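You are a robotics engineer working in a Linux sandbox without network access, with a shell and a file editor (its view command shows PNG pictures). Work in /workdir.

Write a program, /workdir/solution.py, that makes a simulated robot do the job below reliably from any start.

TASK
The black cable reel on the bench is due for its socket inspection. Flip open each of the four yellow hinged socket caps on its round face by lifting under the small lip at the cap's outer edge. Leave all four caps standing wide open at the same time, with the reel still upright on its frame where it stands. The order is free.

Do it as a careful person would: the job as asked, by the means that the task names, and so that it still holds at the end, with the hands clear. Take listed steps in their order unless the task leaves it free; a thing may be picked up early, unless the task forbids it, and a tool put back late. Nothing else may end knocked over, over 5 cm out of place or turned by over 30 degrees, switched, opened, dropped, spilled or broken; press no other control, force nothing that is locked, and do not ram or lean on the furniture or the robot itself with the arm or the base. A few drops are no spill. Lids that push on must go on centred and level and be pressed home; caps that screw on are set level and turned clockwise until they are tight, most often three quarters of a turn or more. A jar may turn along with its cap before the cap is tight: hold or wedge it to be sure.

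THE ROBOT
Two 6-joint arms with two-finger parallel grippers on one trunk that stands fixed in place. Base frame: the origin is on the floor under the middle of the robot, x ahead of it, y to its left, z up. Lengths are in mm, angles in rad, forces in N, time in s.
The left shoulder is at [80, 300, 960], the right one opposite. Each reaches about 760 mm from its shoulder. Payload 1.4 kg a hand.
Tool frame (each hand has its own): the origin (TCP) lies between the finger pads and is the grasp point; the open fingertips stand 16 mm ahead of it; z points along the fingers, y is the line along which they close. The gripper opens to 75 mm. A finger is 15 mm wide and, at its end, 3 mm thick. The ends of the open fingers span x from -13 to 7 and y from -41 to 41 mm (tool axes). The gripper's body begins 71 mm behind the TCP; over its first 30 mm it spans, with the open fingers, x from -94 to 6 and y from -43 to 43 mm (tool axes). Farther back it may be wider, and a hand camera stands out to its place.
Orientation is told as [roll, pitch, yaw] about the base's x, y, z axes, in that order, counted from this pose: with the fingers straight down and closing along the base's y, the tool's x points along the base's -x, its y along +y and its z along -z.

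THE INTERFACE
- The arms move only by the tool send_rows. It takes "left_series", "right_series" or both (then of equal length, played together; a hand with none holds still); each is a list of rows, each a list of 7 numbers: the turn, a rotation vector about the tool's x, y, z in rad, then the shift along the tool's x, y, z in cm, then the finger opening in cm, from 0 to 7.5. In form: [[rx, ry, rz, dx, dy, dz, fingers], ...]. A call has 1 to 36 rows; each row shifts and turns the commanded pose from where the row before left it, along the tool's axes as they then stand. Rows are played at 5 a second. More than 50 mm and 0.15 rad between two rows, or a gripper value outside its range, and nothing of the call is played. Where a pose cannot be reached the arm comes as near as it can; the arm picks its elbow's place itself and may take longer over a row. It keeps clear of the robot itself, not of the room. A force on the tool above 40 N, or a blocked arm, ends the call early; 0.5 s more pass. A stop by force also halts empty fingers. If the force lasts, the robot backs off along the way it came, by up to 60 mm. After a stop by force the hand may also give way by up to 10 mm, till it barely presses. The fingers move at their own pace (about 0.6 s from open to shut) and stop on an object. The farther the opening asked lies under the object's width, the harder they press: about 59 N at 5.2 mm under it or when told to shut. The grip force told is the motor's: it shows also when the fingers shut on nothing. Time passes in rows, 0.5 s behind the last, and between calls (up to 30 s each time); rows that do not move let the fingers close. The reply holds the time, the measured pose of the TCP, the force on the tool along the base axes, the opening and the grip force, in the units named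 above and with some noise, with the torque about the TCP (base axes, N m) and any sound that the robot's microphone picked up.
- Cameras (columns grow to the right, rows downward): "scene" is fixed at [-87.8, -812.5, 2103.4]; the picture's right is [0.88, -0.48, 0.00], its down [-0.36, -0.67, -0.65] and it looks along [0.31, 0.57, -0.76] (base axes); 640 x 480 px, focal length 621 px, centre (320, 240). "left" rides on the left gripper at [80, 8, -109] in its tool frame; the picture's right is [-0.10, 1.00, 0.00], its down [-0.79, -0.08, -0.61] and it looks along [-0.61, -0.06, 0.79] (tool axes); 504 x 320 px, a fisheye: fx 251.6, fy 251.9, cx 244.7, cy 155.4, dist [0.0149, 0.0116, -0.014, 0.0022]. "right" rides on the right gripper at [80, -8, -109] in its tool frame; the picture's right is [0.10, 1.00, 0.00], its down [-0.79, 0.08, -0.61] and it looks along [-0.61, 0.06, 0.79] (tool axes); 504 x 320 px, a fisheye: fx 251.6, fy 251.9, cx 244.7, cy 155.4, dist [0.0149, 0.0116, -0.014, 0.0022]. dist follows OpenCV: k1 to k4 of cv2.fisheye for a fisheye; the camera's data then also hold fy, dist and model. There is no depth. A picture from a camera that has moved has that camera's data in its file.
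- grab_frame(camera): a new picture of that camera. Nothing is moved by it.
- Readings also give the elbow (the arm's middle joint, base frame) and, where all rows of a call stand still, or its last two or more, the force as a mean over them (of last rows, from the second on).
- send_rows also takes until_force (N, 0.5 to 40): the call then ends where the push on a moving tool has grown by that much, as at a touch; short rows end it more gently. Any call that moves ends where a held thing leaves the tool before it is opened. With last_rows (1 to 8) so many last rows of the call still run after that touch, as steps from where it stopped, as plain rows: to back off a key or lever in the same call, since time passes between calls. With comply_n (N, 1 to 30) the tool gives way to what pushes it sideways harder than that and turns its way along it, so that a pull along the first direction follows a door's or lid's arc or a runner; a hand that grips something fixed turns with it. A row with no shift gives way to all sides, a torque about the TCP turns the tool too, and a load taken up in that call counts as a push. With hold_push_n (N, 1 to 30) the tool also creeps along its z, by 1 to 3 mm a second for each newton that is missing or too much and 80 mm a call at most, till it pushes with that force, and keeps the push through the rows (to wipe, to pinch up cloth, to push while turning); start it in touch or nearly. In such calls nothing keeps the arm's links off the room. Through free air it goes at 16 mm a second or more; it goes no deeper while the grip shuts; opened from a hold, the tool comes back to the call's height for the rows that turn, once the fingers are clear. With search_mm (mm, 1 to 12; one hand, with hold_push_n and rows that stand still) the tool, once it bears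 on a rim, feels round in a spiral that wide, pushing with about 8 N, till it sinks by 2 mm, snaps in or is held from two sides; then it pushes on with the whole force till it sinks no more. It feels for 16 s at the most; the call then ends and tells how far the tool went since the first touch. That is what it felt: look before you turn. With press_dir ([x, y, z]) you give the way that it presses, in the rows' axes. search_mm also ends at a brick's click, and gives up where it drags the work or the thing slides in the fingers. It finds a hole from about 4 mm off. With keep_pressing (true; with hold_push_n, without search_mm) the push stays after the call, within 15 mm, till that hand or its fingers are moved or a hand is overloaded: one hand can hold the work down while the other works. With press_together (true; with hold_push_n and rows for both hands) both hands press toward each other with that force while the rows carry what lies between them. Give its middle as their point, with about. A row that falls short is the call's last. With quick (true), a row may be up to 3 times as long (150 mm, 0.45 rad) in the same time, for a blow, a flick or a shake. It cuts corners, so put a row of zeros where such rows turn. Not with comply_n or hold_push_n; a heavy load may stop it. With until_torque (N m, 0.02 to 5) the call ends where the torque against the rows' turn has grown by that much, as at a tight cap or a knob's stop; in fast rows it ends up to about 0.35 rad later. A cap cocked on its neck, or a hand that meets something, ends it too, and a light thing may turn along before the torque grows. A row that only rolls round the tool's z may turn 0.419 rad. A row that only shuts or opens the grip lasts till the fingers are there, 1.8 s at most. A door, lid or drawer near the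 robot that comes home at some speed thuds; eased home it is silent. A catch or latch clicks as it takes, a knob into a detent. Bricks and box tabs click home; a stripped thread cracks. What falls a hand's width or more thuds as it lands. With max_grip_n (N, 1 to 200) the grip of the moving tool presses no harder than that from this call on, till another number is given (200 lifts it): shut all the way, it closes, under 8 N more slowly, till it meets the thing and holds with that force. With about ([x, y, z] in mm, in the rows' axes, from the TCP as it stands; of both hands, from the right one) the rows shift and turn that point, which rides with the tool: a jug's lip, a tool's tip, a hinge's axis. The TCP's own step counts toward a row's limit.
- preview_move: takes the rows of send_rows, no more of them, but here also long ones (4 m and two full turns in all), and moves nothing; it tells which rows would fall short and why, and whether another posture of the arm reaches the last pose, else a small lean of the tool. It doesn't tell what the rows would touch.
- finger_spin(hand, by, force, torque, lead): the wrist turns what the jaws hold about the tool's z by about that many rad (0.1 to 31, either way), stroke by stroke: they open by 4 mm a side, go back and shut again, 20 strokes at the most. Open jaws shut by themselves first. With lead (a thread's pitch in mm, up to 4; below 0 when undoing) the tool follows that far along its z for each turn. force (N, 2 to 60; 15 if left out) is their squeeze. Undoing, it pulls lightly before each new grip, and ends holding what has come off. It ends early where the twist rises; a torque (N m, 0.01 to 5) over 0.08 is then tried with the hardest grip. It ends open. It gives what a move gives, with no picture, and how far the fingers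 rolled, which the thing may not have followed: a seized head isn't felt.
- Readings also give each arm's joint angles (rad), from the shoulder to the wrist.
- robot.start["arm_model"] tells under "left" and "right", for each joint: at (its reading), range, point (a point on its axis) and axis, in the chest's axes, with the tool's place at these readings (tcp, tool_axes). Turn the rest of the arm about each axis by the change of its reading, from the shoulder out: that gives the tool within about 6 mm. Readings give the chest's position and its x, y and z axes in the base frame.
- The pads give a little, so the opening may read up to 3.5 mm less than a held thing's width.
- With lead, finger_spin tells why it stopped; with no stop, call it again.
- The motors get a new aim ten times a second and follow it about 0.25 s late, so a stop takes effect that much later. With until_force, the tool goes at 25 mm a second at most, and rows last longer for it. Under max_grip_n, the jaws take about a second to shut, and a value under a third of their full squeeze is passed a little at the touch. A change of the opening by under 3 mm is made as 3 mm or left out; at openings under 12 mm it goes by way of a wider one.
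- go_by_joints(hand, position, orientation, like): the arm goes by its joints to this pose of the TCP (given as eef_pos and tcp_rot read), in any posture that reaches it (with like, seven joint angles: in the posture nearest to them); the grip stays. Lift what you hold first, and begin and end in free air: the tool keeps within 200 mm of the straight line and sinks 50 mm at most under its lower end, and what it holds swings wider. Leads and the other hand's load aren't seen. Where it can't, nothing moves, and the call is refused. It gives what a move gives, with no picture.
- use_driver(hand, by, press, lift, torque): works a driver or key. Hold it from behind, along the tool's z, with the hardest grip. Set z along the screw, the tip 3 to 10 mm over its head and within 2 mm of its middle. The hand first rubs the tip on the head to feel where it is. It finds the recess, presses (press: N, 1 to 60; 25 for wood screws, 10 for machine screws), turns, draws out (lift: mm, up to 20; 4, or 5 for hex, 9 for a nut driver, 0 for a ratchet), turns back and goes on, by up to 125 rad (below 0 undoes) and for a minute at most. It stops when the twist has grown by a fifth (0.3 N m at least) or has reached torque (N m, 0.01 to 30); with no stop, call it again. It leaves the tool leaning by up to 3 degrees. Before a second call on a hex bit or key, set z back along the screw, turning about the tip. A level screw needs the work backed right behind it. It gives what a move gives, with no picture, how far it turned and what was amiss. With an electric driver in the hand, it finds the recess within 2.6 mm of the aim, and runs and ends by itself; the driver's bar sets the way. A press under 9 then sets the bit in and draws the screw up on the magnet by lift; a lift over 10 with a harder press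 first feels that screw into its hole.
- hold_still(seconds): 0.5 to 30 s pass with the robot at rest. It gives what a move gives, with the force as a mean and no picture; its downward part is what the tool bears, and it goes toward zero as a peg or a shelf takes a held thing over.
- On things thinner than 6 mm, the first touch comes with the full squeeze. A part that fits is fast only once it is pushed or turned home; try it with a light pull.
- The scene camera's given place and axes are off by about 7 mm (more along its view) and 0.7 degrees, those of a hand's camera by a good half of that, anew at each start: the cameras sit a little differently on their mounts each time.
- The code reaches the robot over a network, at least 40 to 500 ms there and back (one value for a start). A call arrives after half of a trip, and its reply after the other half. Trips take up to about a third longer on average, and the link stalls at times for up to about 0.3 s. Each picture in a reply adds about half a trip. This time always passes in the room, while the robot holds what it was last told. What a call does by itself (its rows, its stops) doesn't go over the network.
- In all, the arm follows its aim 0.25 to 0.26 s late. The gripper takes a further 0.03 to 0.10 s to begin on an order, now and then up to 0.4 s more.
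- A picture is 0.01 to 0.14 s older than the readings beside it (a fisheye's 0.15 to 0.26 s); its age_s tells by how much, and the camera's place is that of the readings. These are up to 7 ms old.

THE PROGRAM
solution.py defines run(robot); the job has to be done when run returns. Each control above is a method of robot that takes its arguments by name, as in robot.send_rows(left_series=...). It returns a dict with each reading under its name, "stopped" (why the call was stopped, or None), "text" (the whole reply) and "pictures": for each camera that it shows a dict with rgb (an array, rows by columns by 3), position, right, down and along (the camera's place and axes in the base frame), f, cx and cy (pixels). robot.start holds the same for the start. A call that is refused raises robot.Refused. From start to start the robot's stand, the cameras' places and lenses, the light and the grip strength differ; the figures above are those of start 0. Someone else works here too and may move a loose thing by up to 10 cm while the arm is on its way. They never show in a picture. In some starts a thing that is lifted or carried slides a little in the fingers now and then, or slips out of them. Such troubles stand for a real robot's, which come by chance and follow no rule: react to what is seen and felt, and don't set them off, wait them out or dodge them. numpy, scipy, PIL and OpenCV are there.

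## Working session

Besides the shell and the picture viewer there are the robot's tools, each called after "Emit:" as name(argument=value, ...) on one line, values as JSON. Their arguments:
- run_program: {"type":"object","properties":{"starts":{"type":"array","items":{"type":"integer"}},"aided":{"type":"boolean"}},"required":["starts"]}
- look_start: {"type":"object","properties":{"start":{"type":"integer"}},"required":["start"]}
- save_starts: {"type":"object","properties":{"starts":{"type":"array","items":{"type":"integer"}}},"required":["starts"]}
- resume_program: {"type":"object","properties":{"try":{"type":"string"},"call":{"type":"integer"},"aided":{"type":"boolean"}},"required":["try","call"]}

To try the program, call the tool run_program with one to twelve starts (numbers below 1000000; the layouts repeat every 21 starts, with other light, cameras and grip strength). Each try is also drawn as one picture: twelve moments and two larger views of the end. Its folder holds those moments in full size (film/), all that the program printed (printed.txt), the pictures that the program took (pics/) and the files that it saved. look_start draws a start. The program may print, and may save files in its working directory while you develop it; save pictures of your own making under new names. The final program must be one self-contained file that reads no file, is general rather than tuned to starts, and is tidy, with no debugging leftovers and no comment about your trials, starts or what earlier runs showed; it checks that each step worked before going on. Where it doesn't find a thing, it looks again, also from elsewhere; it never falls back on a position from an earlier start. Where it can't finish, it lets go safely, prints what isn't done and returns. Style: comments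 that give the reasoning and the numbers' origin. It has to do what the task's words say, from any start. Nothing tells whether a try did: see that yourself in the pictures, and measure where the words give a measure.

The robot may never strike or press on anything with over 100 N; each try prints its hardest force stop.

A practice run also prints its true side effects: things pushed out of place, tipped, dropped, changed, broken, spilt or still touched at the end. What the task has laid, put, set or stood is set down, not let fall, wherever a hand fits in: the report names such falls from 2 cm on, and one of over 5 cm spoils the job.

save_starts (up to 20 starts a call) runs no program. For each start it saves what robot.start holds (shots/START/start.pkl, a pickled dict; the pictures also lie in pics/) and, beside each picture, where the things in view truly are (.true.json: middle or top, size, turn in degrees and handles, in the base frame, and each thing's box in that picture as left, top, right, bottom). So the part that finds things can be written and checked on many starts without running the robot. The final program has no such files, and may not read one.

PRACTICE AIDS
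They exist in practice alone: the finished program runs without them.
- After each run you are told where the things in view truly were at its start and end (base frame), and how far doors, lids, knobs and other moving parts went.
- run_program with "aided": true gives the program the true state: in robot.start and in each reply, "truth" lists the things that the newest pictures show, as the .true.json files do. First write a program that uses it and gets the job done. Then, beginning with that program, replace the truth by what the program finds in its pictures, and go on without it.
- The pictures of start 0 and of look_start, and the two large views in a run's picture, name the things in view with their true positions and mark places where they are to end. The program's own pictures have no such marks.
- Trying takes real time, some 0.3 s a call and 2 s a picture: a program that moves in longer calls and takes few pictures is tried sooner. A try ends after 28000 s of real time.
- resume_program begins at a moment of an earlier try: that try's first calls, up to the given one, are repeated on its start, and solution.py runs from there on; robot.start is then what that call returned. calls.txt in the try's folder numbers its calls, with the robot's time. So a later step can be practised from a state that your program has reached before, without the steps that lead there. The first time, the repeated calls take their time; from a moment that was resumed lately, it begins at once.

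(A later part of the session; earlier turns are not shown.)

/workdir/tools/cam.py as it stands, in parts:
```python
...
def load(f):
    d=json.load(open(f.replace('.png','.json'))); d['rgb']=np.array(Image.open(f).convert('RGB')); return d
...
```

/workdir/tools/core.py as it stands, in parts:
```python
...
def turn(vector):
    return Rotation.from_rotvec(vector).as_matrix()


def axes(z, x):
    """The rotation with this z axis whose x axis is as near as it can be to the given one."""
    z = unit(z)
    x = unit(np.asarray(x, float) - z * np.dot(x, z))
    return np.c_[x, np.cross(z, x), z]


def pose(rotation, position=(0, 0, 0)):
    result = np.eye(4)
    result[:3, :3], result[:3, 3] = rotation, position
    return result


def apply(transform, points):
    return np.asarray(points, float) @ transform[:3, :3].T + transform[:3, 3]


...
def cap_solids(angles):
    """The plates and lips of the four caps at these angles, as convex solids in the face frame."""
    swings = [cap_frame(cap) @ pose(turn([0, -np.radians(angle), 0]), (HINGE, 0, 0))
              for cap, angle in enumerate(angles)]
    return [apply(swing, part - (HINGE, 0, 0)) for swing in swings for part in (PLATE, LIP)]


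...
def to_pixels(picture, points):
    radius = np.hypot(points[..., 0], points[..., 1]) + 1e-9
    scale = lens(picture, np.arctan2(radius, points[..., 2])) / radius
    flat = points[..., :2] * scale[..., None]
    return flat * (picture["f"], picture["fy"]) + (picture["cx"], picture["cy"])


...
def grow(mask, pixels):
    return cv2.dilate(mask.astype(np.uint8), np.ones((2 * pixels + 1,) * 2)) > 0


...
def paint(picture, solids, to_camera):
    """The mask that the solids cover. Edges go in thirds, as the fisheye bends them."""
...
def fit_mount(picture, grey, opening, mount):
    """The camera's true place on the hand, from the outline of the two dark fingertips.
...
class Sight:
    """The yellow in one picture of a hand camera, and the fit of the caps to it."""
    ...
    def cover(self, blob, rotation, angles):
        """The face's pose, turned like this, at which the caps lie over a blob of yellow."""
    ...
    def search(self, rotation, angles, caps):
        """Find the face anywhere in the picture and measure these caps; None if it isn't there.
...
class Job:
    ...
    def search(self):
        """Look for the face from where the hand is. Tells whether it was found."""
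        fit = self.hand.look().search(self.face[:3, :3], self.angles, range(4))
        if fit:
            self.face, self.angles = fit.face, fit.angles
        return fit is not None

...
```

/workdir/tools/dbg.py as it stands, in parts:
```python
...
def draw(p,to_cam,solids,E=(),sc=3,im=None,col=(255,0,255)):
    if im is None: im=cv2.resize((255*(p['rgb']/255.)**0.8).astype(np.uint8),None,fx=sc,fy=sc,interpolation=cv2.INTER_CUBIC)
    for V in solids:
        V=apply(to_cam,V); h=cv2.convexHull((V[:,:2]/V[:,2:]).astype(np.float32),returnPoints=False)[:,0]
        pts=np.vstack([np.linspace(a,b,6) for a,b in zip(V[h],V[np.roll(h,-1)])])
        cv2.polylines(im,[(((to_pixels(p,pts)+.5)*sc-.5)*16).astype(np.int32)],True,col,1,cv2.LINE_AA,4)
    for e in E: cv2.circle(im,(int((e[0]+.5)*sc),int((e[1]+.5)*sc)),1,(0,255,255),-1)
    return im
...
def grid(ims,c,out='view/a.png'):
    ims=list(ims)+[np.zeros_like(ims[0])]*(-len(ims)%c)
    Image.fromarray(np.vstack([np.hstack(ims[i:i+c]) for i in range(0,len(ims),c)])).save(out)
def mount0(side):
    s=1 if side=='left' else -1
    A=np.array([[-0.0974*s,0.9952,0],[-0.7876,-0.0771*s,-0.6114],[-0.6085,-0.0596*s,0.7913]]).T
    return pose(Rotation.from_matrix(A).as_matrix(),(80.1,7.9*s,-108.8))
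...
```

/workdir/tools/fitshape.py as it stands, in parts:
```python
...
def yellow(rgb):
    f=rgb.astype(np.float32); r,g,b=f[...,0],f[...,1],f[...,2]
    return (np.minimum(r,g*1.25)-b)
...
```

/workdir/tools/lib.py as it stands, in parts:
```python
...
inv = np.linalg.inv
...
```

Emit:
run_program(starts=[0,1,2], aided=true)

```text
start 0: the program ran to its end; ended at 230 s after 147 calls; force stops 0; side effects: none; picture: runs/010_start0/film.png
truly, at the start (base frame, mm): cable reel first socket flap middle [560.0, 68.0, 1096.0], turned to 0.1 degrees (shut 0.0, open 95.0); cable reel second socket flap middle [560.0, 36.0, 1041.0], turned to -0.0 degrees (shut 0.0, open 95.0); cable reel third socket flap middle [560.0, 91.0, 1009.0], turned to -0.0 degrees (shut 0.0, open 95.0); cable reel fourth socket flap middle [560.0, 123.0, 1064.0], turned to 0.0 degrees (shut 0.0, open 95.0); staple gun lever middle [288.0, -629.0, 914.0], turned to -0.0 degrees (shut 0.0, open 22.0); staple gun middle [359.0, -649.0, 914.0], turned -90.0 degrees; moulded foam insert middle [540.0, 535.0, 1006.0], turned -93.0 degrees; black-taped carton middle [545.0, 535.0, 980.0], turned -93.0 degrees; staple gun magazine slider middle [403.0, -753.0, 914.0], slid to 0.0 (shut 0.0, open 90.0); tall carton long front flap middle [344.0, 304.0, 653.0], turned to 96.0 degrees (shut 0.0, open 190.0); cable reel drum middle [637.0, 80.0, 1052.0], turned to 0.2 degrees (shut 0.0, open 360.0); black-taped carton long back flap middle [646.0, 530.0, 1079.0], turned to 42.0 degrees (shut 0.0, open 190.0); cable reel middle [643.0, 80.0, 1058.0], turned -90.0 degrees
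truly, at the end (base frame, mm): cable reel first socket flap middle [547.0, 85.0, 1068.0], turned to 95.0 degrees (shut 0.0, open 95.0); cable reel second socket flap middle [548.0, 63.0, 1042.0], turned to 63.6 degrees (shut 0.0, open 95.0); cable reel third socket flap middle [546.0, 98.0, 1035.0], turned to 91.9 degrees (shut 0.0, open 95.0); cable reel fourth socket flap middle [547.0, 108.0, 1059.0], turned to 94.8 degrees (shut 0.0, open 95.0); moulded foam insert middle [540.0, 535.0, 1006.0], turned -93.0 degrees; cable reel drum middle [647.0, 91.0, 1052.0], turned to 5.8 degrees (shut 0.0, open 360.0); black-taped carton middle [545.0, 535.0, 980.0], turned -93.0 degrees; black-taped carton long back flap middle [646.0, 530.0, 1079.0], turned to 42.0 degrees (shut 0.0, open 190.0); cable reel middle [653.0, 91.0, 1058.0], turned -90.0 degrees; staple gun lever middle [288.0, -629.0, 914.0], turned to -0.0 degrees (shut 0.0, open 22.0); staple gun middle [359.0, -649.0, 914.0], turned -90.0 degrees; stretch film dispenser middle [719.0, -287.0, 936.0], turned -52.0 degrees
truly, parts that move: cable reel first socket flap turns from 0 (shut) to 95 (open) degrees: 0.1 at the start, 0.1 to 95 on the way, 95 at the end; cable reel second socket flap turns from 0 (shut) to 95 (open) degrees: -0 at the start, -0 to 63.6 on the way, 63.6 at the end; cable reel third socket flap turns from 0 (shut) to 95 (open) degrees: -0 at the start, -0 to 95 on the way, 91.9 at the end; cable reel fourth socket flap turns from 0 (shut) to 95 (open) degrees: 0 at the start, 0 to 94.8 on the way, 94.8 at the end; staple gun lever turns from 0 (shut) to 22 (open) degrees: -0 at the start, -0 to -0 on the way, -0 at the end; staple gun magazine slider slides from 0 (shut) to 90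 (open) mm: 0 at the start, 0 to 0 on the way, 0 at the end; tall carton long front flap turns from 0 (shut) to 190 (open) degrees: 96 at the start, 96 to 96 on the way, 96 at the end; cable reel drum turns from 0 (shut) to 360 (open) degrees: 0.2 at the start, -0.7 to 8.7 on the way, 5.8 at the end
The right cap, try 1: the fingertip does not get under the lip.
The right cap, try 2: the face is not seen where it was.
Cannot go on: the caps are not to be made out from the front.
Caps not seen wide open: bottom, right.

start 1: the program ran to its end; ended at 233 s after 143 calls; force stops 0; side effects: none; picture: runs/010_start1/film.png
truly, at the start (base frame, mm): cable reel first socket flap middle [660.0, 68.0, 1096.0], turned to 0.1 degrees (shut 0.0, open 95.0); cable reel second socket flap middle [660.0, 36.0, 1041.0], turned to -0.0 degrees (shut 0.0, open 95.0); cable reel third socket flap middle [660.0, 91.0, 1009.0], turned to -0.0 degrees (shut 0.0, open 95.0); cable reel fourth socket flap middle [660.0, 123.0, 1064.0], turned to 0.0 degrees (shut 0.0, open 95.0); tall carton long front flap middle [444.0, 304.0, 653.0], turned to 96.0 degrees (shut 0.0, open 190.0); staple gun lever middle [388.0, -629.0, 914.0], turned to -0.0 degrees (shut 0.0, open 22.0); paper roll stand far brake knob middle [246.0, 501.0, 605.0], turned to -0.0 degrees (shut 0.0, open 120.0); staple gun middle [459.0, -649.0, 914.0], turned -90.0 degrees; paper roll stand tear bar middle [20.0, 552.0, 754.0], turned to -0.0 degrees (shut 0.0, open 18.0); moulded foam insert middle [640.0, 535.0, 1006.0], turned -93.0 degrees; tall carton short right flap middle [608.0, 200.0, 618.0], turned to 61.7 degrees (shut 0.0, open 190.0); black-taped carton middle [645.0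, 535.0, 980.0], turned -93.0 degrees
truly, at the end (base frame, mm): cable reel first socket flap middle [650.0, 86.0, 1068.0], turned to 95.0 degrees (shut 0.0, open 95.0); cable reel second socket flap middle [653.0, 63.0, 1041.0], turned to 61.3 degrees (shut 0.0, open 95.0); cable reel third socket flap middle [650.0, 98.0, 1036.0], turned to 92.5 degrees (shut 0.0, open 95.0); cable reel fourth socket flap middle [650.0, 108.0, 1059.0], turned to 95.0 degrees (shut 0.0, open 95.0); staple gun lever middle [388.0, -629.0, 914.0], turned to -0.0 degrees (shut 0.0, open 22.0); moulded foam insert middle [640.0, 535.0, 1006.0], turned -93.0 degrees; black-taped carton middle [645.0, 535.0, 980.0], turned -93.0 degrees; staple gun middle [459.0, -649.0, 914.0], turned -90.0 degrees
truly, parts that move: cable reel first socket flap turns from 0 (shut) to 95 (open) degrees: 0.1 at the start, 0.1 to 95 on the way, 95 at the end; cable reel second socket flap turns from 0 (shut) to 95 (open) degrees: -0 at the start, -0 to 61.3 on the way, 61.3 at the end; cable reel third socket flap turns from 0 (shut) to 95 (open) degrees: -0 at the start, -0 to 95 on the way, 92.5 at the end; cable reel fourth socket flap turns from 0 (shut) to 95 (open) degrees: 0 at the start, 0 to 95 on the way, 95 at the end; tall carton long front flap turns from 0 (shut) to 190 (open) degrees: 96 at the start, 96 to 96 on the way, 96 at the end; staple gun lever turns from 0 (shut) to 22 (open) degrees: -0 at the start, -0 to -0 on the way, -0 at the end; paper roll stand far brake knob turns from 0 (shut) to 120 (open) degrees: -0 at the start, -0 to -0 on the way, -0 at the end; paper roll stand tear bar turns from 0 (shut) to 18 (open) degrees: -0 at the start, -0 to -0 on the way, -0 at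 the end
The right cap, try 1: the fingertip does not get under the lip.
The right cap, try 2: the face is not seen where it was.
The right cap, try 3: the face is not seen where it was.
The right cap, try 4: the face is not seen where it was.
The right cap, try 5: the fingertip does not come to its place.
Caps not seen wide open: right.

start 2: the program ran to its end; ended at 296 s after 184 calls; force stops 0; side effects: none; picture: runs/010_start2/film.png
truly, at the start (base frame, mm): cable reel first socket flap middle [610.0, 68.0, 1096.0], turned to 0.1 degrees (shut 0.0, open 95.0); cable reel second socket flap middle [610.0, 36.0, 1041.0], turned to -0.0 degrees (shut 0.0, open 95.0); cable reel third socket flap middle [610.0, 91.0, 1009.0], turned to -0.0 degrees (shut 0.0, open 95.0); cable reel fourth socket flap middle [610.0, 123.0, 1064.0], turned to 0.0 degrees (shut 0.0, open 95.0); tall carton long front flap middle [394.0, 304.0, 653.0], turned to 96.0 degrees (shut 0.0, open 190.0); staple gun middle [409.0, -649.0, 914.0], turned -90.0 degrees; paper roll stand far brake knob middle [196.0, 501.0, 605.0], turned to -0.0 degrees (shut 0.0, open 120.0); moulded foam insert middle [590.0, 535.0, 1006.0], turned -93.0 degrees; black-taped carton middle [595.0, 535.0, 980.0], turned -93.0 degrees; tall carton short right flap middle [558.0, 200.0, 618.0], turned to 61.7 degrees (shut 0.0, open 190.0); paper roll stand tear bar middle [-30.0, 552.0, 754.0], turned to -0.0 degrees (shut 0.0, open 18.0); stretch film dispenser middle [769.0, -287.0, 936.0], turned -52.0 degrees
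truly, at the end (base frame, mm): cable reel first socket flap middle [592.0, 81.0, 1069.0], turned to 95.0 degrees (shut 0.0, open 95.0); cable reel second socket flap middle [595.0, 56.0, 1043.0], turned to 61.1 degrees (shut 0.0, open 95.0); cable reel third socket flap middle [592.0, 92.0, 1035.0], turned to 91.1 degrees (shut 0.0, open 95.0); cable reel fourth socket flap middle [592.0, 104.0, 1058.0], turned to 91.0 degrees (shut 0.0, open 95.0); moulded foam insert middle [590.0, 535.0, 1006.0], turned -93.0 degrees; black-taped carton middle [595.0, 535.0, 980.0], turned -93.0 degrees; staple gun middle [409.0, -649.0, 914.0], turned -90.0 degrees; cable reel drum middle [693.0, 86.0, 1052.0], turned to 2.6 degrees (shut 0.0, open 360.0); black-taped carton long back flap middle [696.0, 530.0, 1079.0], turned to 42.0 degrees (shut 0.0, open 190.0)
truly, parts that move: cable reel first socket flap turns from 0 (shut) to 95 (open) degrees: 0.1 at the start, 0.1 to 95 on the way, 95 at the end; cable reel second socket flap turns from 0 (shut) to 95 (open) degrees: -0 at the start, -0 to 61.1 on the way, 61.1 at the end; cable reel third socket flap turns from 0 (shut) to 95 (open) degrees: -0 at the start, -0 to 95 on the way, 91.1 at the end; cable reel fourth socket flap turns from 0 (shut) to 95 (open) degrees: 0 at the start, 0 to 91 on the way, 91 at the end; tall carton long front flap turns from 0 (shut) to 190 (open) degrees: 96 at the start, 96 to 96 on the way, 96 at the end; paper roll stand far brake knob turns from 0 (shut) to 120 (open) degrees: -0 at the start, -0 to -0 on the way, -0 at the end; tall carton short right flap turns from 0 (shut) to 190 (open) degrees: 61.7 at the start, 61.7 to 61.7 on the way, 61.7 at the end; paper roll stand tear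 bar turns from 0 (shut) to 18 (open) degrees: -0 at the start, -0 to -0 on the way, -0 at the end
The right cap, try 1: the face is not seen where it was.
The right cap, try 2: the face is not seen where it was.
The bottom cap, try 2: the face is not seen where it was.
The bottom cap, try 3: the face is not seen where it was.
The right cap, try 3: the face is not seen where it was.
The right cap, try 4: the face is not seen where it was.
The right cap, try 5: the cap does not follow the finger.
Caps not seen wide open: right.
```

```bash
cd /workdir && cat > tools/lg.sh <<'EOF'
#!/bin/bash
# compact log view: lg.sh dir [from] [to]
sed -e 's/array(//g; s/\])/]/g; s/  */ /g; s/\[ /[/g; s/ \]/]/g; s/, /,/g; s/-0\.0,/0,/g; s/\[0\.0,/[0,/g; s/,0\.0,/,0,/g; s/\.0,/,/g; s/,1058.0\]\]/]/; s/TRUE /T/' $1/log.txt | sed -n "${2:-1},${3:-999}p" | cut -c1-215
EOF
chmod +x tools/lg.sh; tools/lg.sh runs/010_start0 1 68
```

```text
 3.7 mount [2.3 1.6 8.7] 0.95
 7.8 mount [-2.4 -0.6 0.7] 0.96
 9.9 SEARCH pic3 ([562.4,68.4,1045.2],[0.03,-0.27,0.96],[0.,0.,0.,0.],'0.024/1.00') 0.030/0.99 0.024/1.00 0.392/0.57 T[0.1,0,0,0,0.2,[643,80] 2.1s
 14.4 SEARCH pic4 ([569. ,78.2,1044.3],[0.03,-0.27,0.96],[0.,0.,0.,0.],'0.011/1.00') 0.011/1.00 0.011/1.00 0.011/1.00 T[0.1,0,0,0,0.2,[643,80] 1.3s
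 14.4 === cap 2 at 0 left tilt 20 lean 35 cam -0.39 room 0.23 clear 27
 19.7 pic5 goal [65. 85.] tip [68.4 3.3 86.] read [65.5 1.8 85.3] rot [0.5 -1.1 -0.3] F [-3.5 -0.3 1.2] q 0.001/1.00 [0. 0. 0. 0.] T[0.1,0,0,0,0.2,[643,80]
 21.6 pic6 goal [85.2 24.5] tip [83.4 2.5 25.6] read [83.6 0. 25.3] rot [0.1 -0.7 -0.] F [-2.2 -1.1 6.5] q 0.002/0.99 [0. 0. 0. 0.] T[0.1,0,0,0,0.2,[643,80]
 23.3 pic7 goal [85.2 8.5] tip [83.7 2.3 8.9] read [84. 1.3 8.9] rot [-0. -0.2 0.] F [-1.2 -0.9 4.4] q 0.002/0.99 [0. 0. 0. 0.] T[0.1,0,0,0,0.2,[643,80]
 25.0 pic8 goal [80.8 -3.5] tip [81.2 1.1 -1.] read [81.7 1. -1.3] rot [-0.3 -0.1 0.1] F [-3.4 -0.4 6.5] q 0.002/0.97 [0. 0. 0. 0.] T[0.1,0,0,0,-0.1,[643,80]
 26.9 pic9 goal [68.8 -2.] tip [80.4 0.9 -0.6] read [78.1 3.3 0.1] rot [-0.1 -0.3 -0.5] F [6. 0. -1.3] q 0.003/0.97 [0. 0. 2.5 0.] T[0.1,0,0,0,-0.1,[643,80]
 28.9 pic10 goal [63.8 -2.] tip [78.3 0.9 -1.1] read [78.4 1.5 -0.7] rot [-0.3 0. -0.1] F [5.7 -1. 0.1] q 0.003/0.96 [0. 0. 0.5 0.] T[0.1,0,0,0,-0.3,[643,80]
 31.6 pic11 goal [57.9 21.9] tip [71.1 0.7 23.5] read [71.2 1.8 24.] rot [0. 0.5 0.2] F [3.6 0.9 -4.] q 0.002/0.99 [0. 0. 25.6 0.] T[0.1,0,27.5,0,-0.3,[643,80]
 34.5 pic12 goal [42.9 39.7] tip [45.5 1.5 41.7] read [45.9 1.3 40.9] rot [0.2 0.2 0.1] F [1.3 0.8 -4.5] q 0.003/1.00 [0. 0. 59.7 0.] T[0.1,0,62.9,0,-0.3,[643,80]
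 37.2 withdraw from [20.3 0.2 47.4] F [2.9 -0.2 0.3]
 43.0 SEARCH pic13 ([569.2,77.7,1043.9],[-0.04,-0.26,0.96],[0.,0.,95.,0.],'0.021/0.95') 0.021/0.95 0.021/0.95 0.021/0.95 T[0.1,0,95,0,-0.3,[643,80] 1.7s
 43.0 === cap 0 at 0 left tilt 40 lean 0 cam -0.26 room 0.19 clear 163
 48.8 pic14 goal [65. 85.] tip [59.3 -4.4 86.2] read [62.3 0.3 85.6] rot [-0.6 2.9 0.7] F [-6.6 3. 4.2] q 0.021/0.98 [0. 0. 95. 0.] T[0.1,0,95,0,-0.3,[643,80]
 50.9 pic15 goal [90.9 24.5] tip [86.2 -3.3 23.9] read [88.6 -1.2 24.6] rot [-0.4 1. 0.1] F [-5.4 2.8 5.9] q 0.016/0.85 [0. 0. 95. 0.] T[0.1,0,95,0,-0.3,[643,80]
 52.6 pic16 goal [90.9 8.5] tip [90.8 -0.9 9.2] read [90.8 0.6 8.7] rot [-0.1 0.2 0.3] F [-5.1 2. 4.9] q 0.016/0.80 [0. 0. 95. 0.] T[0.1,0,95,0,-0.3,[643,80]
 54.5 pic17 goal [80.8 -3.5] tip [84.7 0.2 -1.6] read [84.9 0.6 -1.7] rot [-0. -0.1 0.1] F [1.8 0.2 0.2] q 0.012/0.85 [0. 0. 95. 0.] T[0.1,0,95,0,-0.3,[643,80]
 56.4 pic18 goal [68.8 -2.] tip [75.7 -0.4 -0.9] read [75.8 -0.2 -1.9] rot [0.2 0.5 0.4] F [6.4 -2.9 -3.7] q 0.008/0.85 [1.8 0. 95. 0.] T[0.9,0,95,0,-0.2,[643,80]
 59.1 pic19 goal [57.9 21.9] tip [54.3 2.8 17.7] read [55.6 -0.9 21.5] rot [-0.3 -1.3 -1.4] F [6.1 -3.6 -7.5] q 0.013/0.90 [34.1 0. 95. 0.] T[36.2,0,94.9,0,-0.3,[643,80]
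 61.7 pic20 goal [42.9 39.7] tip [42.3 -2.1 40.6] read [40.6 -2. 40.3] rot [0. -1. -0.3] F [4. -2.5 -5.9] q 0.029/0.89 [65.9 0. 95. 0.] T[66.5,0,94.8,0,-0.3,[643,80]
 64.4 withdraw from [17.9 -0.2 47.8] F [2.3 -0.7 -0.]
 70.4 SEARCH pic21 ([568.7,77.6,1044.3],[0.03,-0.26,0.96],[95.,0.,95.,0.],'0.027/0.89') 0.027/0.89 0.027/0.89 0.027/0.89 T[95,0,94.8,0,-0.2,[643,80] 1.8s
 70.4 === cap 1 at 0 left tilt 40 lean 0 cam -0.96 room 0.32 clear 75
 75.1 pic22 goal [65. 85.] tip [64.3 7.8 82.5] read [64.7 3.1 86.3] rot [0.3 0.5 0.4] F [-1.3 1.2 5.2] q 0.012/0.95 [95. 0. 95. 0.] T[95,0,94.8,0,-0.2,[643,80]
 77.2 pic23 goal [90.9 24.5] tip [89.1 0.5 23.8] read [91.3 1.6 25.3] rot [-0.1 -1.9 -0.7] F [-1. 3.2 7.2] q 0.009/0.97 [95. 0. 95. 0.] T[95,0,94.8,0,-0.2,[643,80]
 78.7 pic24 goal [90.9 8.5] tip [89.3 1.2 10.4] read [90.2 1.6 10.5] rot [-0.2 -0.5 -0.2] F [-0.5 0.1 4.6] q 0.012/0.92 [95. 0. 95. 0.] T[95,0,94.8,0,-0.2,[643,80]
 80.5 pic25 goal [80.8 -3.5] tip [82. 4.1 -2.3] read [79.7 2.9 -2.] rot [0. -0.2 -0.3] F [1. -0.9 2.7] q 0.013/0.88 [95. 0. 95. 0.] T[95,0,94.7,0,-0.2,[643,80]
 82.0 pic26 goal [90.9 8.5] tip [88.5 3.6 9.1] read [90.9 4.4 8.9] rot [0. 0. 0.2] F [-0.4 -3.9 -3.7] q 0.011/0.93 [95. 0. 95. 0.] T[95,0,94.7,0,-0.2,[643,80]
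 83.3 pic27 goal [90.9 8.5] tip [90.9 -0.4 8.7] read [91. -0.9 9.] rot [-0.1 0.1 0.1] F [-0.9 -0.5 -3.] q 0.014/0.92 [95. 0. 95. 0.] T[95,0,94.7,0,-0.2,[643,80]
 85.2 pic28 goal [80.8 -3.5] tip [82. 3.2 -1.8] read [79.3 2.9 -2.3] rot [-0.1 -0.2 -0.4] F [0.5 2.8 6.] q 0.013/0.87 [95. 0. 95. 0.] T[95,0,94.7,0,-0.2,[643,80]
 87.2 pic29 goal [68.8 -2.] tip [75.2 2.8 -2.4] read [75.1 3.7 -2.2] rot [-0.1 0.2 0.1] F [1.6 -0.4 7.2] q 0.013/0.90 [95. 0.8 95. 0.] T[95,0.6,94.7,0,-0.7,[643,80]
 90.0 pic30 goal [57.9 21.9] tip [55.8 1.3 18.4] read [58.4 1.9 21.9] rot [-0.2 -1.1 0.9] F [1.1 -0.3 -3.7] q 0.020/0.85 [95. 33.7 95. 0.] T[95,35.6,94.6,0,-0.5,[643,80]
 92.5 pic31 goal [42.9 39.7] tip [41.8 -0.8 39.5] read [43.2 1.5 40.8] rot [-0.8 0.3 0.3] F [0. -0.8 -6.] q 0.020/0.85 [95. 61.7 95. 0.] T[95,59.6,94.5,0,-0.5,[643,80]
 95.2 withdraw from [11.1 2.2 48.] F [1.4 1.9 3.6]
 100.2 SEARCH pic32 ([559.9,79.9,1042.9],[0.06,-0.24,0.97],[95.,95.,95.,0.],'0.038/0.94') 0.038/0.94 0.263/0.48 0.348/0.43 T[95,94.6,94.4,0,-0.4,[643,80] 2.9s
 100.2 === cap 3 at 0 right tilt 40 lean 15 cam -0.97 room 0.35 clear 47
 108.3 pic33 goal [65. 85.] tip [75.1 -12.8 83.1] read [69.2 -3.6 85.] rot [-0.2 0.4 0.4] F [4.4 1.4 5.] q 0.051/0.88 [95. 95. 95. 0.] T[95,94.6,94.4,0,-0.4,[643,80]
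 109.8 pic34 goal [65. 85.] tip [67.2 -4.1 85.4] read [66.9 -4.1 84.9] rot [0.6 -0.1 -0.1] F [3. -4.2 0.4] q 0.034/0.90 [95. 95. 95. 0.] T[95,94.6,94.4,0,-0.4,[643,80]
 111.9 pic35 goal [90.9 24.5] tip [85.4 -2.8 26.5] read [90.5 -1. 23.1] rot [-0.4 -1.1 0.9] F [3.1 0.4 5.7] q 0.029/0.89 [95. 95. 95. 0.] T[95,94.6,94.4,0,-0.4,[643,80]
 113.6 pic36 goal [90.9 8.5] tip [90.8 -0.7 7.7] read [90.6 -0.4 6.9] rot [0.4 -1.1 0.5] F [1.9 -0.5 5.] q 0.078/0.93 [95. 95. 95. 0.] T[95,94.6,94.4,0,-0.4,[643,80]
 115.2 pic37 goal [80.8 -3.5] tip [85.4 -1.3 -0.6] read [82.5 -3.7 -0.2] rot [1.4 -0.3 0.4] F [4.9 2.6 11.9] q 0.059/0.90 [95. 95. 95. 0.] T[95,94.6,94.4,0,0.9,[643,80]
 117.3 pic38 goal [68.8 -2.] tip [85.8 -1.8 0.8] read [83.3 -5.3 -1.3] rot [2.5 -0.3 0.9] F [6.6 3.4 8.3] q 0.045/0.91 [95. 95. 95. 0.6] T[95,94.6,94.4,0,3.2,[644,81]
 119.6 pic39 goal [63.8 -2.] tip [85.4 -1.1 1.7] read [81.6 -5.7 -2.8] rot [2.5 -0.6 0.6] F [7.7 4.1 12.] q 0.039/0.89 [95. 95. 95. 2.] T[95,94.6,94.3,0,5.2,[647,85]
 122.2 pic40 goal [58.8 -2.] tip [85.5 -1.2 2.] read [79.7 -7.7 -3.2] rot [3.4 -0.1 -0.2] F [5.5 2.9 6.4] q 0.040/0.91 [95. 95. 95. 2.1] T[95,94.7,94.2,0,8.7,[653,91]
 122.2 withdraw from [85.5 -1.2 2.] F [5.5 2.9 6.4]
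 127.8 SEARCH pic41 ([558. ,97.9,1050.7],[-0.02,-0.4,0.92],[95.,95.,95.,0.],'0.096/0.84') 0.096/0.84 0.347/0.39 0.360/0.45 T[95,94.7,94.2,0,6.6,[653,91] 3.1s
 127.8 === cap 3 at 0 right tilt 25 lean 15 cam -0.94 room 0.36 clear 18
 133.6 pic42 goal [65. 85.] tip [63.6 -7.2 90.9] read [66.7 0.5 84.] rot [-2. 0.9 0.1] F [-2.6 2.7 -0.5] q 0.039/0.81 [95. 95. 95. 0.] T[95,94.7,94.2,0,6.6,[653,91]
 135.6 pic43 goal [86.4 24.5] tip [87.9 -1.9 26.7] read [87.9 1. 25.] rot [-0.2 2. -2.5] F [0.7 -0.2 2.7] q 0.022/0.90 [95. 95. 95. 0.] T[95,94.7,94.2,0,6.6,[653,91]
 137.3 pic44 goal [86.4 8.5] tip [84.6 1. 8.5] read [86. 1. 8.8] rot [0.4 0.3 -0.5] F [2. 0.7 4.7] q 0.060/0.93 [95. 95. 95. 0.] T[95,94.7,94.2,0,6.6,[653,91]
 139.1 pic45 goal [80.8 -3.5] tip [81.9 -0.3 -1.6] read [82.2 -0.8 -1.3] rot [0.5 0.3 -0.] F [2.5 1.2 4.3] q 0.070/0.88 [95. 95. 95. 0.] T[95,94.7,94.2,0,6.9,[653,91]
 141.0 pic46 goal [68.8 -2.] tip [77.8 -1.6 -2.5] read [74.3 -2.8 -0.2] rot [-0.2 0.4 -0.7] F [6.6 2.1 11.] q 0.088/0.91 [95. 95. 95. -1.6] T[95,94.7,94.1,0,6.8,[653,91]
 144.0 pic47 goal [57.9 21.9] tip [67.5 -4.7 18.5] read [67.7 -4.1 19.1] rot [-0.4 0.6 1.2] F [-0.5 -0.7 -1.9] q 0.062/0.77 [95. 95. 95. 27.1] T[94.9,94.7,90.5,29.1,6.3,[653,91]
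 146.8 SEARCH pic48 None 0.185/0.56 0.516/0.38 0.338/0.44 T[94.9,94.8,88.6,63.1,6.1,[653,91] 2.8s
 146.8 pic48 goal [42.9 39.7] tip [44.4 -4.5 39.8] read [44.4 -4.5 39.8] rot [0. 0. 0.] F [1.9 -2.1 0.3] q 0.338/0.44 [95. 95. 95. 27.1] T[94.9,94.8,88.6,63.1,6.1,[653,91]
 146.8 withdraw from [44.4 -4.5 39.8] F [1.9 -2.1 0.3]
 154.7 SEARCH pic49 None 0.101/0.95 0.364/0.43 0.391/0.43 T[95,94.8,88.5,63.6,5.9,[653,91] 3.1s
 162.7 SEARCH pic50 ([573. ,82.2,1046.1],[0.02,-0.35,0.94],[95. ,95. ,82.3,48.5],'0.010/0.99') 0.010/0.99 0.178/0.51 0.398/0.48 T[95,94.8,88.5,63.6,5.9,[653,91] 2.4s
 167.4 SEARCH pic51 ([570.9,88.5,1045.9],[-0.01,-0.36,0.93],[95. ,95. ,85.9,62.1],'0.080/0.93') 0.080/0.93 0.361/0.45 0.370/0.48 T[95,94.8,88.5,63.6,5.9,[653,91] 3.0s
 167.4 === cap 2 at 86 left tilt 20 lean 40 cam -0.47 room 0.26 clear 51
 174.3 pic52 goal [65. 85.] tip [70.5 -0.2 83.6] read [66.8 0.9 85.] rot [0.1 1.4 3.5] F [-3.4 -1.1 0.5] q 0.019/0.96 [95. 95. 85.9 62.1] T[95,94.8,88.5,63.6,5.9,[653,91]
 175.8 pic53 goal [35.7 88.1] tip [39.5 -2.7 88.3] read [36.5 0.1 89.6] rot [0.9 -0.3 2.5] F [4.5 1.3 0.4] q 0.054/0.92 [95. 95. 85.9 62.1] T[95,94.8,88.5,63.6,5.9,[653,91]
 177.5 pic54 goal [35.7 72.1] tip [39.6 1.9 71.3] read [39.1 2.3 72.4] rot [-0.5 1.2 0.9] F [3.9 -0. 3.6] q 0.072/0.89 [95. 95. 85.9 62.1] T[95,94.8,88.5,63.6,5.9,[653,91]
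 178.8 pic55 goal [35.7 72.1] tip [37. 0.4 72.4] read [36.7 0.3 72.6] rot [0. 0.3 0.2] F [3.8 0.6 -0.5] q 0.084/0.89 [95. 95. 85.9 62.1] T[95,94.8,88.5,63.6,5.9,[653,91]
 180.5 pic56 goal [31.4 60.1] tip [32.1 1.9 63.] read [33.3 0.1 60.7] rot [0.4 -0.6 0.5] F [1.1 1.1 4.] q 0.076/0.86 [95. 95. 85.9 62.1] T[95,94.8,88.5,63.6,5.9,[653,91]
```

```bash
cd /workdir && for s in 1 2; do echo START $s; tools/lg.sh runs/010_start$s | awk '/===/{n++} n<=4' | grep -E '===|goal \[(80.8|68.8|63.8|58.8|57.9)|SEARCH' | cut -c1-190; done
cat > tools/ov.py <<'EOF'
# overlay: ov.py run n1 n2 ...   (fits from the true angles, draws caps, finger and rings)
import sys,re,glob,ast; sys.path.insert(0,'tools')
from core import *
import core
from cam import load
from dbg import mount0,draw,grid
d=sys.argv[1]
fs=[f for f in sorted(glob.glob(d+'/pics/*.png')) if '/000_' not in f]
M={}
for f in fs[:2]:
    p=load(f); side=f.split('_')[-1][:-4]; M[side]=fit_mount(p,cv2.cvtColor(p['rgb'],cv2.COLOR_RGB2GRAY),75,mount0(side))[0]
info={}; w=75
for l in open(d+'/log.txt'):
    if '===' in l: w=75 if 'lean 35' in l or 'lean 40' in l else 50
    m=re.search(r'pic(\d+).*TRUE (\[.*\]\])',l)
    if m: info[int(m[1])]=(ast.literal_eval(m[2]),75 if 'SEARCH' in l else w)
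ims=[]
for n in map(int,sys.argv[2:]):
    T,w=info[n]; f=fs[n-1]; p=load(f); side=f.split('_')[-1][:-4]
    tool=pose(axes(p['along'],p['right']),p['position'])@inv(mount0(side))
    S=Sight(p,tool,M[side],w); a=np.array(T[:4],float); R=axes([-1,0,0],[0,-.264,.965])@turn([0,0,np.radians(T[4])])
    _,lab=cv2.connectedComponents(grow(S.yellow,7).astype(np.uint8)); big=np.bincount(lab.ravel(),S.yellow.ravel()).argmax()
    fit=S.fit(S.cover(S.yellow&(lab==big),R,a),a); fit=S.fit(fit.face,a); tc=inv(S.camera)@fit.face
    print(n,a,fit.face[:3,3].round(1),round(fit.mismatch,3),round(fit.outlined,2))
    q=dict(p); rgb=p['rgb'].copy(); caps=paint(p,cap_solids(a),tc)&S.free
    rgb[caps&S.plain]=(255,0,0); rgb[S.yellow&~caps]=(0,0,255); q['rgb']=rgb
    im=draw(q,tc,cap_solids(a),sc=4)
    for r in (85,90):
        for t in np.linspace(0,6.28,90): x,y=(to_pixels(p,apply(tc,(r*np.cos(t),r*np.sin(t),-3.5)))+.5)*4; cv2.circle(im,(int(x),int(y)),1,(0,255,0),-1)
    c=(to_pixels(p,apply(tc,(0,0,20)))*4).astype(int); x0=int(np.clip(c[0]-380,0,2016-700)); y0=int(np.clip(c[1]-300,0,1280-600))
    ims.append(im[y0:y0+600,x0:x0+700])
grid(ims,2)
EOF
python3 tools/ov.py runs/010_start0 36 38 41 48
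```

```text
START 1
 11.5 SEARCH pic3 ([672.6,73.4,1044.],[0,-0.23,0.97],[0. ,0. ,0. ,68.1],'0.010/0.99') 0.010/0.99 0.014/0.98 0.347/0.63 T[0.1,0,0,0,None,None] 2.0s
 16.2 SEARCH pic4 ([668.8,81. ,1047.4],[0.02,-0.24,0.97],[0.,0.,0.,0.],'0.004/1.00') 0.004/1.00 0.004/1.00 0.004/1.00 T[0.1,0,0,0,0.2,[743,80] 1.6s
 16.2 === cap 2 at 0 left tilt 20 lean 35 cam -0.38 room 0.33 clear 23
 26.7 pic8 goal [80.8 -3.5] tip [79.6 0.1 -1.2] read [79.5 0.2 -1.2] rot [-0.1 -0.1 0.1] F [-0.9 -0.8 8.] q 0.003/0.94 [0. 0. 0. 0.] T[0.1,0,0,0,0,[743,80]
 28.3 pic9 goal [68.8 -2.] tip [79.2 0.5 -1.1] read [77.1 3.3 -0.1] rot [-0.3 -0.3 -0.3] F [3.3 -0.6 0.1] q 0.002/0.95 [0. 0. 1.8 0.] T[0.1,0,0,0,-0.3,[743,80]
 31.3 pic10 goal [57.9 21.9] tip [71.6 1. 21.4] read [72. 1.8 21.8] rot [-0.1 0.2 0.1] F [2.4 -0.3 -4.3] q 0.009/0.94 [0. 0. 28.7 0.] T[0.1,0,25.7,0,-0.4,[743,80]
 43.1 SEARCH pic12 ([669.3,79.7,1047.3],[-0.04,-0.24,0.97],[0.,0.,95.,0.],'0.009/0.98') 0.009/0.98 0.009/0.98 0.009/0.98 T[0.1,0,95,0,-0.3,[743,80] 1.5s
 43.1 === cap 0 at 0 left tilt 30 lean 0 cam -0.24 room 0.15 clear 144
 53.6 pic16 goal [80.8 -3.5] tip [81.3 1.2 -2.3] read [81.7 0.8 -2.5] rot [0.1 -0. 0.2] F [-7.4 3.3 12.3] q 0.009/0.90 [0. 0. 95. 0.] T[0.1,0,95,0,-0.3,[743,80]
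 55.3 pic17 goal [68.8 -2.] tip [75.7 -0.7 -2.2] read [76.4 -1.2 -1.6] rot [0.1 0.2 0.] F [-3.9 2.3 4.8] q 0.010/0.88 [1.9 0. 95. 0.] T[1.6,0,94.9,0,-0.2,[743,80]
 58.0 pic18 goal [57.9 21.9] tip [53.3 -1.3 17.5] read [54.1 -3. 20.5] rot [-0.1 -1.7 -1.] F [3. -1.9 -5.4] q 0.014/0.94 [37.5 0. 95. 0.] T[40.5,0,94.9,0,-0.2,[743,80]
 69.7 SEARCH pic20 ([668.2,79.5,1047.6],[0.02,-0.24,0.97],[95.,0.,95.,0.],'0.021/0.89') 0.021/0.89 0.021/0.89 0.097/0.71 T[95,0,94.7,0,-0.2,[743,80] 2.3s
 69.7 === cap 1 at 0 left tilt 40 lean 0 cam -0.97 room 0.29 clear 69
 79.9 pic24 goal [80.8 -3.5] tip [84. 0.9 -2.2] read [80.8 -0.2 -2.1] rot [0. -0.1 -0.3] F [1.3 1.3 6.7] q 0.015/0.89 [95. 0. 95. 0.] T[95,0,94.7,0,-0.2,[743,79]
 81.7 pic25 goal [68.8 -2.] tip [74.5 -1.8 -2.2] read [74.4 -1.3 -2.4] rot [-0.2 -0. -0.1] F [2.5 0.4 5.7] q 0.015/0.89 [95. 1.9 95. 0.] T[95,1.8,94.7,0,-0.3,[744,79]
 84.3 pic26 goal [57.9 21.9] tip [53.7 2.3 17.7] read [57. 4. 21.4] rot [-0.4 -1.1 0.9] F [-0.8 -0.5 -5.7] q 0.019/0.87 [95. 35. 95. 0.] T[95,37.3,94.6,0,-0.4,[744,79]
 94.2 SEARCH pic28 ([660.5,80.8,1049.5],[-0.03,-0.26,0.97],[95.,95.,95.,0.],'0.055/0.94') 0.055/0.94 0.292/0.47 0.346/0.42 T[95,95,94.5,0,-0.3,[744,79] 3.0s
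 94.2 === cap 3 at 0 right tilt 40 lean 15 cam -0.98 room 0.32 clear 31
 110.2 pic34 goal [80.8 -3.5] tip [85.2 2.8 -1.6] read [81.8 0.9 -0.1] rot [1.2 -0.2 -0.4] F [7.7 0.8 13.8] q 0.033/0.90 [95. 95. 95. 0.] T[95,95,94.5,0,0.7,[744,79]
 112.2 pic35 goal [68.8 -2.] tip [85.2 2.8 0.1] read [82.7 0.2 -2.9] rot [2.1 -0.8 1.2] F [7.9 3.1 11.6] q 0.030/0.90 [95. 95. 95. 1.7] T[95,95,94.4,0,2.4,[745,81]
 114.3 pic36 goal [63.8 -2.] tip [85.2 2.9 1.2] read [81. -1. -4.5] rot [2.1 -0.4 0.8] F [8.7 1.3 17.5] q 0.029/0.89 [95. 95. 95. 2.6] T[95,95,94.4,0,4.3,[750,85]
 116.8 pic37 goal [58.8 -2.] tip [85.3 2.9 2.1] read [78.6 -1.8 -5.4] rot [2.1 -0.3 0.5] F [7.8 2.7 13.2] q 0.043/0.88 [95. 95. 95. 3.2] T[95,95,94.3,0,6.4,[756,92]
 125.4 SEARCH pic38 ([671.6,93.5,1049.8],[-0.04,-0.36,0.93],[95.,95.,95.,0.],'0.036/0.97') 0.036/0.97 0.367/0.38 0.169/0.66 T[95,95,94.3,0,5.8,[756,92] 3.0s
START 2
 11.1 SEARCH pic3 ([610. ,68.8,1022.5],[0.06,-0.28,0.96],[0. ,0. ,16.7,76.9],'0.062/0.88') 0.054/0.87 0.062/0.88 0.366/0.50 T[0.1,0,0,0,0.2,None] 2.1s
 15.5 SEARCH pic4 ([627.2,83.2,1024.2],[0.04,-0.28,0.96],[0. ,0. ,9.2,8.1],'0.011/1.00') 0.011/1.00 0.011/1.00 0.012/1.00 T[0.1,0,0,0,0.2,[693,80] 1.7s
 15.5 === cap 2 at 9 left tilt 20 lean 35 cam -0.40 room 0.25 clear 27
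 40.2 SEARCH pic12 ([626.5,83.5,1025.1],[0.01,-0.28,0.96],[0. ,0. ,95. ,10.2],'0.020/0.95') 0.020/0.95 0.020/0.95 0.020/0.95 T[0.1,0,95,0,-0.1,[693,80] 1.8s
 40.2 === cap 0 at 0 left tilt 30 lean 0 cam -0.28 room 0.21 clear 150
 50.8 pic16 goal [80.8 -3.5] tip [78.8 -0.7 0.2] read [78.5 -0.6 -1.4] rot [0.1 0.3 1.3] F [-8.5 5. 10.8] q 0.038/0.73 [0. 0. 95. 10.2] T[0.1,0,95,0,-0.1,[693,80]
 52.2 pic17 goal [68.8 -2.] tip [76.7 -0.2 4.4] read [77.9 -1.7 0.1] rot [0.8 2.4 1.7] F [3.7 -0.1 0.] q 0.036/0.76 [8.8 0. 95. 10.2] T[0.5,0,94.9,0,-0.1,[693,80]
 54.8 pic18 goal [57.9 21.9] tip [70.1 0.6 16.6] read [68.7 -0.6 20.5] rot [0.3 -1.8 1.6] F [3.2 -1.5 -4.1] q 0.038/0.75 [24.1 0. 95. 10.2] T[21.2,0,94.9,0,0,[693,80]
 65.9 SEARCH pic20 ([626.6,83.8,1026.],[-0.01,-0.28,0.96],[95.,0.,95.,10.],'0.041/0.85') 0.041/0.85 0.075/0.78 0.048/0.85 T[95,0,94.7,0,0,[693,80] 2.1s
 65.9 === cap 1 at 0 left tilt 40 lean 0 cam -0.96 room 0.32 clear 66
 76.8 pic25 goal [80.8 -3.5] tip [81.5 2.7 -2.3] read [79.6 2.6 -1.4] rot [-0.6 -0.5 0.2] F [1.6 1.6 6.1] q 0.017/0.88 [95. 0. 95. 10.] T[95,0,94.7,0,0,[693,80]
 78.4 pic26 goal [68.8 -2.] tip [75.4 1.6 -1.9] read [75.1 3.1 -2.7] rot [-0.6 0.1 -0.8] F [3.3 -2.8 0.3] q 0.021/0.89 [95. 1.1 95. 10.] T[95,0.8,94.7,0,-1.4,[693,80]
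 80.9 pic27 goal [57.9 21.9] tip [57.4 -0.4 17.3] read [59.9 4. 20.7] rot [-0.3 0. 0.] F [0.8 0.8 -1.7] q 0.046/0.81 [95. 32.1 95. 10.] T[95,33.1,94.6,0,-1.4,[693,80]
 90.2 SEARCH pic29 ([606.2,87.1,1024.2],[0.13,-0.23,0.96],[95.,95.,95.,0.],'0.069/0.86') 0.069/0.86 0.291/0.42 0.324/0.40 T[95,90.8,94.5,0,-1.3,[693,80] 3.1s
 90.2 === cap 3 at 0 right tilt 40 lean 0 cam -0.96 room 0.37 clear 23
 98.4 SEARCH pic30 ([597.1,78.2,1066.3],[0.03,-0.28,0.96],[95.,95.,95.,0.],'0.026/0.90') 0.026/0.90 0.146/0.42 0.222/0.47 T[95,90.8,94.5,0,-1.3,[693,80] 1.9s
 103.0 SEARCH pic31 ([599.6,86.6,1057.4],[0.1,-0.29,0.95],[95.,95.,95.,0.],'0.095/0.81') 0.095/0.81 0.320/0.49 0.346/0.37 T[95,90.8,94.5,0,-1.3,[693,80] 3.1s
36 [95.  94.6 94.4 -0. ] [ 560.1   79.3 1055.2] 0.078 0.93
38 [95.  94.6 94.4  0. ] [ 559.1   84.3 1055.9] 0.045 0.91
41 [95.  94.7 94.2 -0. ] [ 573.1   97.5 1046.3] 0.084 0.87
48 [94.9 94.8 88.6 63.1] [ 565.4   93.  1052.4] 0.128 0.82
```

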